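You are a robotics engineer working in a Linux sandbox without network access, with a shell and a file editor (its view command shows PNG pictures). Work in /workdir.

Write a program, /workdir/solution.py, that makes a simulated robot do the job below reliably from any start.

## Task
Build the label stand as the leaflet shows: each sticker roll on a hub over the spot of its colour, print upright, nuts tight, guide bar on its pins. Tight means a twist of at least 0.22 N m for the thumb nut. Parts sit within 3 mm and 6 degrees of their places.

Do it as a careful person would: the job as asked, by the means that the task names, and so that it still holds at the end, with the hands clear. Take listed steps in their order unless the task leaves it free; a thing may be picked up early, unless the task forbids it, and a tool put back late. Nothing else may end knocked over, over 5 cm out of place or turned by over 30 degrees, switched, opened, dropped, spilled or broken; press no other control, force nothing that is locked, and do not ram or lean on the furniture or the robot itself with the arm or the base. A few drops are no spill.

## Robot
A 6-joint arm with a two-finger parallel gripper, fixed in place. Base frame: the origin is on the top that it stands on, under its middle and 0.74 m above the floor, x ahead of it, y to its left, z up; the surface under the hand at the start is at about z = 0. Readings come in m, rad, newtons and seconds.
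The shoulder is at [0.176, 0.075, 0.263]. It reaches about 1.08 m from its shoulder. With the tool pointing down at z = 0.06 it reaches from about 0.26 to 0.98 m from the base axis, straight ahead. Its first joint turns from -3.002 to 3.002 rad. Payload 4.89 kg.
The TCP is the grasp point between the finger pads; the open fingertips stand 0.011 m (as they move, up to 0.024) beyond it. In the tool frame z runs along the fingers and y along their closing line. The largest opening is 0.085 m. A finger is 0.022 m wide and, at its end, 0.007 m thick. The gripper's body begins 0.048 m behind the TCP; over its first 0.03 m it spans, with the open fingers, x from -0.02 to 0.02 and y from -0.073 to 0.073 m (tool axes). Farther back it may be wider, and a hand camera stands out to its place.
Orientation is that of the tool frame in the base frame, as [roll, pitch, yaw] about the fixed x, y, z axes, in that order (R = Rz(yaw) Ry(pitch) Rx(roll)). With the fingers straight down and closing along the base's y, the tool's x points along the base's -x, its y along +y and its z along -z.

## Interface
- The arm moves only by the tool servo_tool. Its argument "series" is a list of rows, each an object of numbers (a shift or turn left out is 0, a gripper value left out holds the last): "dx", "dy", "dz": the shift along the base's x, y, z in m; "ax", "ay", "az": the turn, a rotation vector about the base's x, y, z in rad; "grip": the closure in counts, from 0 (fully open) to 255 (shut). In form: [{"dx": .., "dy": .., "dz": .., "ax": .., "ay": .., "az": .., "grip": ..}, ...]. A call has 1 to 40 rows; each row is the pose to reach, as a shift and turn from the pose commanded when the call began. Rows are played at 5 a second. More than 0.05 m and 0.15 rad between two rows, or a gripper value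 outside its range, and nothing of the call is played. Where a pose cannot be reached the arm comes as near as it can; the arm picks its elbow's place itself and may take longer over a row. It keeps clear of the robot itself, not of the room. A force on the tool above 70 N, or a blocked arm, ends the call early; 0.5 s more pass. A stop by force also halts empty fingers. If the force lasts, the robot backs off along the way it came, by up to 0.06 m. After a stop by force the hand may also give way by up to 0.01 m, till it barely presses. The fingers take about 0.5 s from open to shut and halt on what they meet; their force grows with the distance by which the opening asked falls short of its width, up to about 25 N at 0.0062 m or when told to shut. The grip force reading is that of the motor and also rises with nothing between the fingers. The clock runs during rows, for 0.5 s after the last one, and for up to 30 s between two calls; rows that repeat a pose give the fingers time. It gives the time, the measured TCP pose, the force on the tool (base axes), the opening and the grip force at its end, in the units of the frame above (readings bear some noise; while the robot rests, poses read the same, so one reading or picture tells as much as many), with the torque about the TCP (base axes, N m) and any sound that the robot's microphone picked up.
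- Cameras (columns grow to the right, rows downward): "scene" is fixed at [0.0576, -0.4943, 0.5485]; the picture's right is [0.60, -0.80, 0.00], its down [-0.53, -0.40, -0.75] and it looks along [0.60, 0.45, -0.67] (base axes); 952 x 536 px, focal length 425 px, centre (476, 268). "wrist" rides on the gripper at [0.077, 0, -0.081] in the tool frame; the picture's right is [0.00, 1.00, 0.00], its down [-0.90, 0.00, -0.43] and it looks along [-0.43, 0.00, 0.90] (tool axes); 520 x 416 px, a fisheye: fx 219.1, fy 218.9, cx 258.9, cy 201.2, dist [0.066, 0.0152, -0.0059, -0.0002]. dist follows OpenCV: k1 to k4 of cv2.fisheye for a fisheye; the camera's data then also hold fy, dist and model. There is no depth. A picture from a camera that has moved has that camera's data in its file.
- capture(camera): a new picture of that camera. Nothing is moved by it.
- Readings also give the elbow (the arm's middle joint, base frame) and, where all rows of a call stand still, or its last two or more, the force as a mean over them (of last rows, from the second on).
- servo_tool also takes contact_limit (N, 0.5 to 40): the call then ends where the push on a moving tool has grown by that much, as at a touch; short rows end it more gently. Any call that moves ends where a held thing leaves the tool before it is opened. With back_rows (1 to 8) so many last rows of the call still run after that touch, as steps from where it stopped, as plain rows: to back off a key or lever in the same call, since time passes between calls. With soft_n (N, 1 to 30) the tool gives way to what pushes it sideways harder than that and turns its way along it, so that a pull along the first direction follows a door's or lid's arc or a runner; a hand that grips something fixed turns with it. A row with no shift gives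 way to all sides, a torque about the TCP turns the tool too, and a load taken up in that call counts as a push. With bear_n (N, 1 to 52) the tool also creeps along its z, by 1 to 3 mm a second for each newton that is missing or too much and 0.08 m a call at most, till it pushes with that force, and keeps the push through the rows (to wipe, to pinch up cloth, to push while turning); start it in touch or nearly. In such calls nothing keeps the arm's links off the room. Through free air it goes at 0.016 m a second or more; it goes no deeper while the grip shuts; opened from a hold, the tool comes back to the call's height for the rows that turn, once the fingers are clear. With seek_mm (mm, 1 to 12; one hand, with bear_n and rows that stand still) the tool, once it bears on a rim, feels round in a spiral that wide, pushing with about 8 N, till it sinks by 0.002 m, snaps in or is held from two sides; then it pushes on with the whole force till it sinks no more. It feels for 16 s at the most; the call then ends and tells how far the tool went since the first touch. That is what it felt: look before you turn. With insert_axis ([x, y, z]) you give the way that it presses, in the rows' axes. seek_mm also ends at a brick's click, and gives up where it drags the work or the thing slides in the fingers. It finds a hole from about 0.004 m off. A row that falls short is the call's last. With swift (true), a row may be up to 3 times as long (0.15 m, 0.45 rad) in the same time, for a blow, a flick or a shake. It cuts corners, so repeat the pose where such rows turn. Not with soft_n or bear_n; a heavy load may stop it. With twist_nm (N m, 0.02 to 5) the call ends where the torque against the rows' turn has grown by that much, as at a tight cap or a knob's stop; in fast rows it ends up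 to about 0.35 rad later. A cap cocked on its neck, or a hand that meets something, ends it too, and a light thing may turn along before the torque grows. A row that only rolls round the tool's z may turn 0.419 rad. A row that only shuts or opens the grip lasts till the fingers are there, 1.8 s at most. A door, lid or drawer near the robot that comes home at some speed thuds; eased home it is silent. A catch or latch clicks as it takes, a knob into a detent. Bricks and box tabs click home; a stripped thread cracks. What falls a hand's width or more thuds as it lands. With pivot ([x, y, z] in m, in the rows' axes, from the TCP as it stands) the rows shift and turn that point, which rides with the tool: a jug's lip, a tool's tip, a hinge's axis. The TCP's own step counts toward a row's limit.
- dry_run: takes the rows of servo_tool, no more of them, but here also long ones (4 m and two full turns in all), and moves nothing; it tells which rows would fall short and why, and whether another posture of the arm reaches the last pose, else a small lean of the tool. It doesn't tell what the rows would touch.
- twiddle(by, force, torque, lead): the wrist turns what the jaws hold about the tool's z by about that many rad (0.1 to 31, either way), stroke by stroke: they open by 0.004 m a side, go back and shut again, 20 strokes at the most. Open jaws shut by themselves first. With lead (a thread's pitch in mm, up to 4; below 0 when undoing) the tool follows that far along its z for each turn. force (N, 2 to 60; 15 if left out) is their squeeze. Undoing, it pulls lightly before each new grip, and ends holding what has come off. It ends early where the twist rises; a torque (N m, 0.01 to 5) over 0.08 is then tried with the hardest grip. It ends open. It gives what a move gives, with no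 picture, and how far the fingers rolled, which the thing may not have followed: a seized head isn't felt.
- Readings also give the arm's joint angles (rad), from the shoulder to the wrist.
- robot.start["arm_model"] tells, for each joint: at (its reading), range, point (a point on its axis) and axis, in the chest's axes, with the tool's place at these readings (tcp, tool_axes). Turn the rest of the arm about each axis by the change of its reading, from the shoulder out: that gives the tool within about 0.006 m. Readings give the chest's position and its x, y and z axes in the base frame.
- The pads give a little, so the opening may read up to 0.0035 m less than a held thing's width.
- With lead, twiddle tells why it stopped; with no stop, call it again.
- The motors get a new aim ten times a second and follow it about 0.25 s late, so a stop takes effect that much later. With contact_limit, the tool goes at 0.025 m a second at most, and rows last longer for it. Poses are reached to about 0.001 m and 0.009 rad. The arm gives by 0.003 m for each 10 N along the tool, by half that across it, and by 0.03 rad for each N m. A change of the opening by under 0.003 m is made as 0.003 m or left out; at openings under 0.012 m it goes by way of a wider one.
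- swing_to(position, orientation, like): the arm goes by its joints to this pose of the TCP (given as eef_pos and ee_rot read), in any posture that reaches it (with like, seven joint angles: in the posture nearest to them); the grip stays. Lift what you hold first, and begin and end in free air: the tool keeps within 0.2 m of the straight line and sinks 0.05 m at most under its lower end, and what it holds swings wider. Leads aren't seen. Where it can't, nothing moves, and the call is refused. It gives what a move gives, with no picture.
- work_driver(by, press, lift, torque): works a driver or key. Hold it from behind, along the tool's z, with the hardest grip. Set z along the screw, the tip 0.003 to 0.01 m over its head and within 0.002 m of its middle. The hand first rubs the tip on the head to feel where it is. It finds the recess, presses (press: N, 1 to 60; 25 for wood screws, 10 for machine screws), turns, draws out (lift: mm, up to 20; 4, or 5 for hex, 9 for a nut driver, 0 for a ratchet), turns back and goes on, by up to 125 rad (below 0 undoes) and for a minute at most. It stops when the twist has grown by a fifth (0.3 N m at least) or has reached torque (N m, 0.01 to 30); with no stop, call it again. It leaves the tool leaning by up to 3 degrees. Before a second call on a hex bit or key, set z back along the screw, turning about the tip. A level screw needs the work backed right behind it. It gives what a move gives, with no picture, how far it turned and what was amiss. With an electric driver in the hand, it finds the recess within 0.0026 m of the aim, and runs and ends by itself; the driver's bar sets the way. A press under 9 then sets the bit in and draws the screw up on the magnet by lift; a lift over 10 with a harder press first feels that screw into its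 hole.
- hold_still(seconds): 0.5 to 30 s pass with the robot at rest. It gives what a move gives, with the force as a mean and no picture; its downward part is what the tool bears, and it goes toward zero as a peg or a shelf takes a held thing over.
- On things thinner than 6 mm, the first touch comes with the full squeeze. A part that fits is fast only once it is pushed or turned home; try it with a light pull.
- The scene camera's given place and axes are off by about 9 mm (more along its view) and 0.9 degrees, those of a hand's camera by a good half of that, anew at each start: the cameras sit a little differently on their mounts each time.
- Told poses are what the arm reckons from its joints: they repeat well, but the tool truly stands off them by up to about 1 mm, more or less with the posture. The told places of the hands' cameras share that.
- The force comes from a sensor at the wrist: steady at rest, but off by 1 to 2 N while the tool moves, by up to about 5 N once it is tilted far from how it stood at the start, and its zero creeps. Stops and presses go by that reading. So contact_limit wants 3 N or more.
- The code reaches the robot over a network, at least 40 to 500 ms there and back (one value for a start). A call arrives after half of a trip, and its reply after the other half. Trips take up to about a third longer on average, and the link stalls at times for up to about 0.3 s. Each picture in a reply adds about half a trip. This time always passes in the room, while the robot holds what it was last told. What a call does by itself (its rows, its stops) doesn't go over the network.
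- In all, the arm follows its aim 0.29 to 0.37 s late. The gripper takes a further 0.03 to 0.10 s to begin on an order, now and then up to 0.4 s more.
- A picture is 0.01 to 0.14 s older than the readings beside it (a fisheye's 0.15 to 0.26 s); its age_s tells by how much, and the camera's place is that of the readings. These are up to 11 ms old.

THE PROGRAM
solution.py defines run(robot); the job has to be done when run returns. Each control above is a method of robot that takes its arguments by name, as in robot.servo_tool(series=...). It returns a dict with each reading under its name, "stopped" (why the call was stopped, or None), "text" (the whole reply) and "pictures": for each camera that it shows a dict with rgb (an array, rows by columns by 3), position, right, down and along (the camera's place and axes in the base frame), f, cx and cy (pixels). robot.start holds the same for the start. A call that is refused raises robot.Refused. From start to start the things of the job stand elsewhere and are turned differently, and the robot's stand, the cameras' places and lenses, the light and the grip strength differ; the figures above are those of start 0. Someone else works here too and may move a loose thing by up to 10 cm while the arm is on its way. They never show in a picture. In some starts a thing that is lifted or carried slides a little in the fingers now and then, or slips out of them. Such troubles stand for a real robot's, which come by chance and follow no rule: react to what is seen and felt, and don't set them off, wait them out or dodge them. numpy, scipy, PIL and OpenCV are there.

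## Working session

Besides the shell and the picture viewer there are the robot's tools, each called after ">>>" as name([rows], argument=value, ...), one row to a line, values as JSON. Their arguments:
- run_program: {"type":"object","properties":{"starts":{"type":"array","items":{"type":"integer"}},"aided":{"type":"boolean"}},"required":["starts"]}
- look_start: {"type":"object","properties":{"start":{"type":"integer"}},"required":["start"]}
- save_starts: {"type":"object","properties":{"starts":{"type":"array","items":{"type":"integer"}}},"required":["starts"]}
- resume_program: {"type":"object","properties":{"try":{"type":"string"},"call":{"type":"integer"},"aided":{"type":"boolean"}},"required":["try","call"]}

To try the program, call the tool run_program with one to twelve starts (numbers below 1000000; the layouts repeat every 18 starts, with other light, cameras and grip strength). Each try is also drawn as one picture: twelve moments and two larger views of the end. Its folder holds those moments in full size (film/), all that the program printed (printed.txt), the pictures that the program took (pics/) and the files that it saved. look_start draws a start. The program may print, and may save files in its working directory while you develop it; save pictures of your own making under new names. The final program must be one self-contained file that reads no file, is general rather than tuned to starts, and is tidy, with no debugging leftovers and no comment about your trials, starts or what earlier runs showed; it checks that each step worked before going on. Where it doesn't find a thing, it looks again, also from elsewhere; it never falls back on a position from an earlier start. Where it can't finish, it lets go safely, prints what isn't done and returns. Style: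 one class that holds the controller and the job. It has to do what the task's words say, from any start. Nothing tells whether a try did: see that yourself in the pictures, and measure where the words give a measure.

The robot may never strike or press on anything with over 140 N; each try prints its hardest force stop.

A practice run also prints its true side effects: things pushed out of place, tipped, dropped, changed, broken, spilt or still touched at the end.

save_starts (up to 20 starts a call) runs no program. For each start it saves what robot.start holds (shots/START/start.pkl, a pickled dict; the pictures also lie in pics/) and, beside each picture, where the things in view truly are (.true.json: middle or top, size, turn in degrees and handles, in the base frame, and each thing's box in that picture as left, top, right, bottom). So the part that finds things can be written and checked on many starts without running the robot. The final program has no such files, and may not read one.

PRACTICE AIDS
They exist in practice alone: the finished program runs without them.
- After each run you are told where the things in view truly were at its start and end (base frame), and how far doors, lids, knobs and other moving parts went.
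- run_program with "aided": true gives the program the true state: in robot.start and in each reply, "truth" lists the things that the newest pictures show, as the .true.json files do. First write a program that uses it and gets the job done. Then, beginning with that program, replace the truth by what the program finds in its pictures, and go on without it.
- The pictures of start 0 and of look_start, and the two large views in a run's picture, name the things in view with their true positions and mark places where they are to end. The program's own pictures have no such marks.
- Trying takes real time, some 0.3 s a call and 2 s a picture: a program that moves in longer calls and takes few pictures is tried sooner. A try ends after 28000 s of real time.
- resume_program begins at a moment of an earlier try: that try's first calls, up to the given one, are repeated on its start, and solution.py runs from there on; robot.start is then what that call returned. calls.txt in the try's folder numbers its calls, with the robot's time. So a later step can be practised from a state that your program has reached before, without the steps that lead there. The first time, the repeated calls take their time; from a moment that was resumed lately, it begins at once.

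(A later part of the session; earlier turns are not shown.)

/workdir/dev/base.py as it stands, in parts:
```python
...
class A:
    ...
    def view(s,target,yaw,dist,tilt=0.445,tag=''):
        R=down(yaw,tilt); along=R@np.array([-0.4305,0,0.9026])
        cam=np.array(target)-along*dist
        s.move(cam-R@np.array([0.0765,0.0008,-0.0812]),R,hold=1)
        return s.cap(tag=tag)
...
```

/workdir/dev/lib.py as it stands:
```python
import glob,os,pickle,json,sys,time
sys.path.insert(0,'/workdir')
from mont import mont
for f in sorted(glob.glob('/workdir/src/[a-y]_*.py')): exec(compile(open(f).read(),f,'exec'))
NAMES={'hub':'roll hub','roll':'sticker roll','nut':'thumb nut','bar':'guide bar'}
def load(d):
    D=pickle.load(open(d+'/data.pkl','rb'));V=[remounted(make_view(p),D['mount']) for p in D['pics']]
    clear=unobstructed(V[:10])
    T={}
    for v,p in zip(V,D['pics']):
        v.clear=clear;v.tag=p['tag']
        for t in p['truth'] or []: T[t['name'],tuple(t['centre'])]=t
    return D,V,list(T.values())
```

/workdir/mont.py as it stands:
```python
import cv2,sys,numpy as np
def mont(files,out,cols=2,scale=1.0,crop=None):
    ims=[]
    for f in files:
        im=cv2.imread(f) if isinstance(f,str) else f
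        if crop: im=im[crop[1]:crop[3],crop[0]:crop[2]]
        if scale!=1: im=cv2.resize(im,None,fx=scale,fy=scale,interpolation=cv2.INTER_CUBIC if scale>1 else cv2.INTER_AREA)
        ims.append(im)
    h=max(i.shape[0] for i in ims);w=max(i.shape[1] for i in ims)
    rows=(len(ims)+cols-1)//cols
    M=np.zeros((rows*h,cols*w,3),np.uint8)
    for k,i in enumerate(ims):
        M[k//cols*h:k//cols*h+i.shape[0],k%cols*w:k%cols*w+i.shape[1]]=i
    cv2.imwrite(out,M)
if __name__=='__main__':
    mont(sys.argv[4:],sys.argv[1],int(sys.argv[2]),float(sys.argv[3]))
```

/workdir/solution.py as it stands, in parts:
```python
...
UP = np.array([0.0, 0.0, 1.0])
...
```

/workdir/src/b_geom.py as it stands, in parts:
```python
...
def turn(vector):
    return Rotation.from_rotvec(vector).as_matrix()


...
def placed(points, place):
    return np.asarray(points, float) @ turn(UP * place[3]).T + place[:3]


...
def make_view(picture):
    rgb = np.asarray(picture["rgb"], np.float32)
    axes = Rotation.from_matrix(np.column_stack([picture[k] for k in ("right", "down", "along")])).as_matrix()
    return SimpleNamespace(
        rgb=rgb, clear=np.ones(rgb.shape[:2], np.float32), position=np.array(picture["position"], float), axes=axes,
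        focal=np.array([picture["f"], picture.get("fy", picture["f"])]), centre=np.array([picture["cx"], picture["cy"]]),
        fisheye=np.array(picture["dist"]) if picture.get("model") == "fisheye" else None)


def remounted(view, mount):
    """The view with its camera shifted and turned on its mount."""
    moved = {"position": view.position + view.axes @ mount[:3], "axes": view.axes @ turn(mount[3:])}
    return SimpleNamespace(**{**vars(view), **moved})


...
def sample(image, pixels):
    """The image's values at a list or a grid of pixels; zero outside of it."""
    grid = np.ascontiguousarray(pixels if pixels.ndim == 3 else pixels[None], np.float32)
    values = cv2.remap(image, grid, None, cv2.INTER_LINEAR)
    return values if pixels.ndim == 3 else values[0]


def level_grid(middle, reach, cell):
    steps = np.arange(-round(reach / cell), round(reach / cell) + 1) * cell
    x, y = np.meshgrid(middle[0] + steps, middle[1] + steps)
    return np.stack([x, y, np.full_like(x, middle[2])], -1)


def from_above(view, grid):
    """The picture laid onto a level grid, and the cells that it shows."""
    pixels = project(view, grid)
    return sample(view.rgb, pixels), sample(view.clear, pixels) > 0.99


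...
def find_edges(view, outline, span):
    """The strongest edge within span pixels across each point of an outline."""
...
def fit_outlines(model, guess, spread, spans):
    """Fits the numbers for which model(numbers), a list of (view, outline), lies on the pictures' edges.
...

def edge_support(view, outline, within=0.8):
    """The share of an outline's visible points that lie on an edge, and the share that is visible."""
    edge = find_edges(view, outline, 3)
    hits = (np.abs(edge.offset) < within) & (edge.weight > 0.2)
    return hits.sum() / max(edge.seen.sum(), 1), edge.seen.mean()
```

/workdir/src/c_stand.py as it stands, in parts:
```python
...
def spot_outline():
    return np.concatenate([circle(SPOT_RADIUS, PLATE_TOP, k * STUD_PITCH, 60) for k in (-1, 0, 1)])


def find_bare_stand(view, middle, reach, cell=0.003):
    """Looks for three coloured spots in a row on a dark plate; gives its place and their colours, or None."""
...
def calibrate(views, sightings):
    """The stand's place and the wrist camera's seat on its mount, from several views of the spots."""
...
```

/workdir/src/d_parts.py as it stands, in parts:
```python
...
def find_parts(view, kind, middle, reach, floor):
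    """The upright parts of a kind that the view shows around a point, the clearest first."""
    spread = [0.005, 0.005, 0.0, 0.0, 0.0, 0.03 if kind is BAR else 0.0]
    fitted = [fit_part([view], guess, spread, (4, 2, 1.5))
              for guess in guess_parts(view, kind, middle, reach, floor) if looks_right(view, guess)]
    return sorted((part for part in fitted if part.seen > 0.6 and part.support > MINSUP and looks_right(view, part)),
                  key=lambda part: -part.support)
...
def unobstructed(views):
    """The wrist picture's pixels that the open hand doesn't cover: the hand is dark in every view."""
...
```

View /workdir/view/a.png

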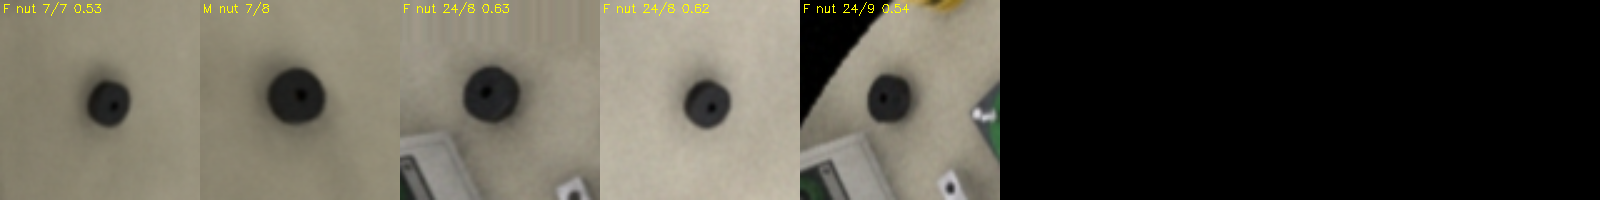

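```bash
cd /workdir; python3 - <<'E'
s=open('src/b_geom.py').read()
i=s.index('def edge_support')
s=s[:i]+'''def edge_support(view, outline):
    """The share of an outline's visible points that lie on an edge of their direction, and the visible share."""
    edge = find_edges(view, outline, 1.25)
    across, along = (np.linalg.norm(sample(view.smooth, edge.pixel + step) - sample(view.smooth, edge.pixel - step), axis=1)
                     for step in (edge.normal, edge.normal[:, ::-1] * [1, -1]))
    hits = (edge.weight > 0.15) & (across > 2.5 * along)
    return hits.sum() / max(edge.seen.sum(), 1), edge.seen.mean()


'''
s=s.replace("rgb=rgb, clear=np.ones(rgb.shape[:2], np.float32), position","rgb=rgb, smooth=cv2.GaussianBlur(rgb, (0, 0), 0.7), clear=np.ones(rgb.shape[:2], np.float32),\n        position")
open('src/b_geom.py','w').write(s)
E
cat > dev/t5.py <<'E'
from lib import *
np.set_printoptions(suppress=True)
for d in sorted(glob.glob('runs/00[67]_*')):
    D=pickle.load(open(d+'/data.pkl','rb'));V=[make_view(p) for p in D['pics'][:10]]
    clear=unobstructed(V)
    for v in V: v.clear=clear
    S=[find_bare_stand(v,D['place'],.2) for v in V]
    place,mount,sup=calibrate([v for v,s in zip(V,S) if s],[s for s in S if s])
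    D['mount']=mount;D['place']=place;pickle.dump(D,open(d+'/data.pkl','wb'))
    per=[]
    for v in V:
        v=remounted(v,mount);x=fit_outlines(lambda x:[(v,placed(spot_outline(),x))],place,[.003,.003,0,.02],(3,1.5));per.append(np.linalg.norm((x-place)[:2])*1000)
    print(d[9:],sum(map(bool,S)),(placed([0,.014,0],place)*1000).round(2),np.degrees(place[3]).round(2),(mount*1000).round(1),round(sup,2),np.round(per,1))
E
python3 dev/t5.py; python3 dev/t4.py
```

```text
start0 10 [ 730.24 -219.94    0.42] -0.01 [-2.3  3.5  2.  -2.  -5.   3.5] 0.94 [0.1 0.1 0.1 0.1 0.3 0.2 0.3 0.1 0.1 0.2]
start7 10 [ 530.63 -220.12    0.05] 0.11 [-2.8  0.9  2.  -3.   0.9  8.3] 0.93 [0.2 0.1 0.2 0.2 0.2 0.3 0.3 0.9 0.1 0.5]
start8 10 [269.63 579.33   0.07] 90.08 [-4.2 -1.5 -5.  -4.   4.9 -5.7] 0.91 [0.3 0.1 0.2 0.  0.2 0.1 0.5 0.7 0.2 0.2]
start10 10 [ 579.49 -219.98    0.74] -0.05 [ 0.6 -2.1 -4.  -5.2 -2.9 -1.7] 0.94 [0.3 0.2 0.2 0.1 0.2 0.1 0.2 0.5 0.1 0.2]
start11 10 [ 290.82 -600.19   -0.04] -44.89 [  2.2  -6.2  -3.3  -2.    9.3 -12.4] 0.92 [0.3 0.1 0.1 0.1 0.1 0.1 0.2 0.  0.2 0.2]
start12 10 [ 779.85 -270.54    0.7 ] -0.0 [ 1.7  0.2  0.7 10.3  6.7 -2.8] 0.89 [0.3 0.1 0.1 0.2 0.2 0.1 0.1 0.2 0.2 0.2]
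start13 10 [ 679.66 -270.39    0.06] 0.08 [-1.8  0.9 -1.8  5.7 -1.  -7.8] 0.91 [0.2 0.2 0.1 0.2 0.1 0.1 0.3 0.3 0.3 0.2]
start16 9 [ 630.12 -219.99    0.42] 0.02 [-5.1  5.7  7.8  0.4  1.6 -3. ] 0.98 [0.4 0.1 0.1 0.1 0.1 0.1 0.7 0.1 0.2 0.1]
start19 10 [ 630.15 -219.59   -0.16] 0.09 [-2.1 -4.5 -3.8  1.7 10.  -5.8] 0.93 [0.5 0.1 0.1 0.2 0.2 0.  0.2 0.4 0.4 0.6]
start2 10 [ 629.64 -270.85    0.37] -0.05 [ 2.1  5.1 -3.7 -4.2  4.7  6.7] 0.94 [0.4 0.2 0.1 0.2 0.2 0.  0.3 0.6 0.4 0.4]
start21 10 [ 629.75 -270.     -0.12] -0.02 [-1.4 -0.7 -9.  -4.   3.4  8.3] 0.94 [0.2 0.  0.2 0.1 0.2 0.2 0.2 0.3 0.3 0.4]
start24 10 [ 529.47 -268.45    0.08] 0.11 [  3.4  -3.4   4.6 -11.4   7.2  -5.8] 0.91 [0.4 0.1 0.2 0.1 0.2 0.3 0.2 0.1 2.2 0.3]
start33 10 [ 679.4  -270.21   -0.09] 0.05 [-2.5 -4.6 -5.2 -3.7  2.3 -4.3] 0.91 [0.4 0.1 0.2 0.2 0.2 0.1 0.3 0.3 0.2 0.3]
start35 10 [ 630.52 -219.29    0.46] 0.07 [-3.9 -4.  -0.4  5.7 12.5 -2.2] 0.94 [0.2 0.1 0.1 0.1 0.1 0.  0.4 0.1 0.6 0.4]
start4 10 [ 680.36 -269.28    0.12] 0.04 [ 0.6 -0.4  5.9  0.9 -7.7 -5.5] 0.93 [0.1 0.  0.2 0.3 0.  0.2 0.2 0.1 0.1 0.3]
('bar', 'hover', 'err') 14 [0.07 0.13 0.77 1.39 1.67]
('bar', 'hover', 'false') 10 [0.32 0.33 0.35 0.41 0.41]
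('bar', 'hover', 'ok') 14 [0.95 0.96 0.97 0.98 0.98]
('bar', 'survey', 'err') 52 [0.1  0.19 0.97 2.14 3.83]
('bar', 'survey', 'false') 66 [0.31 0.31 0.35 0.44 0.47]
('bar', 'survey', 'ok') 52 [0.8  0.85 0.93 0.97 0.98]
('hub', 'hover', 'err') 72 [0.03 0.16 0.8  1.92 2.99]
('hub', 'hover', 'false') 13 [0.31 0.31 0.32 0.38 0.42]
('hub', 'hover', 'ok') 72 [0.62 0.76 0.86 0.94 0.96]
('hub', 'survey', 'err') 72 [0.13 0.2  0.84 2.   3.22]
('hub', 'survey', 'false') 69 [0.3  0.31 0.34 0.4  0.43]
('hub', 'survey', 'ok') 72 [0.53 0.6  0.79 0.89 0.92]
('nut', 'hover', 'err') 38 [0.1  0.27 0.87 1.68 1.88]
('nut', 'hover', 'ok') 38 [0.67 0.68 0.77 0.88 0.91]
('nut', 'survey', 'err') 121 [0.02 0.22 0.9  2.07 5.47]
('nut', 'survey', 'false') 4 [0.3  0.31 0.36 0.36 0.37]
('nut', 'survey', 'miss') 1 [1. 1. 1. 1. 1.]
('nut', 'survey', 'ok') 121 [0.61 0.66 0.83 1.   1.  ]
('roll', 'hover', 'err') 54 [0.06 0.24 0.87 1.74 2.37]
('roll', 'hover', 'false') 9 [0.3  0.31 0.38 0.47 0.47]
('roll', 'hover', 'ok') 54 [0.71 0.81 0.87 0.93 0.98]
('roll', 'survey', 'err') 142 [0.04 0.2  0.94 2.14 3.1 ]
('roll', 'survey', 'false') 43 [0.3  0.3  0.37 0.48 0.49]
('roll', 'survey', 'ok') 142 [0.69 0.74 0.83 0.96 1.  ]
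{('hub', 'survey'): np.float64(0.26), ('roll', 'survey'): np.float64(0.15), ('nut', 'survey'): np.float64(0.07), ('bar', 'survey'): np.float64(0.41), ('hub', 'hover'): np.float64(0.13), ('nut', 'hover'): np.float64(0.04), ('bar', 'hover'): np.float64(0.16), ('roll', 'hover'): np.float64(0.12)}
```

```bash
cd /workdir; sed -i 's/part.support > MINSUP/part.support > 0.55/; /^MINSUP/d' src/d_parts.py
cat > dev/t6.py <<'E'
from lib import *
def bare_table(view, grid, near):
    rgb, shown = from_above(view, grid)
    shade = np.log(cv2.GaussianBlur(rgb, (0, 0), 0.7) + 8)
    rel = shade - np.median(shade[near & shown], axis=0)
    light = rel.mean(2)
    tint = np.linalg.norm(rel - light[..., None], axis=2)
    rough = np.hypot(*np.gradient(light))
    return shown & (((tint < 0.035+0.03*np.abs(light)) & (light > -0.8) & (rough < 0.06)) | (light>0.2)), shown, tint
ims=[]
for d in sorted(glob.glob('runs/00[67]_*')):
    D,V,T=load(d);pl=D['place']
    grid=level_grid(pl[:3],0.56,0.004);loc=(grid-pl[:3])@turn(UP*pl[3])
    near=(np.abs(loc[...,0])<0.25)&(loc[...,1]>-0.12)&(loc[...,1]<0.22)
    B=[bare_table(v,grid,near) for v in V[:10]]
    fr=np.sum([b[0] for b in B],0)/(np.sum([b[1] for b in B],0)+.01)
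    im=cv2.cvtColor((fr*255).astype(np.uint8),cv2.COLOR_GRAY2BGR)
    f=lambda p:np.round((p[:2]-grid[0,0,:2])/0.004).astype(int)
    for t in T:
        if t['name']=='leaflet':
            a=np.radians(t['yaw']);u=np.array([np.cos(a),np.sin(a)]);v=np.array([-u[1],u[0]])
            cv2.polylines(im,[np.array([f(np.array(t['centre'][:2])+i*u*t['size'][0]/2+j*v*t['size'][1]/2) for i,j in((1,1),(1,-1),(-1,-1),(-1,1))])],True,(0,0,255))
    im=im[::-1].copy();cv2.putText(im,d[14:],(2,14),0,.5,(0,255,255));ims.append(im)
mont(ims,'view/a.png',5,1.2)
E
python3 dev/t6.py
```

```text
(no output)
```

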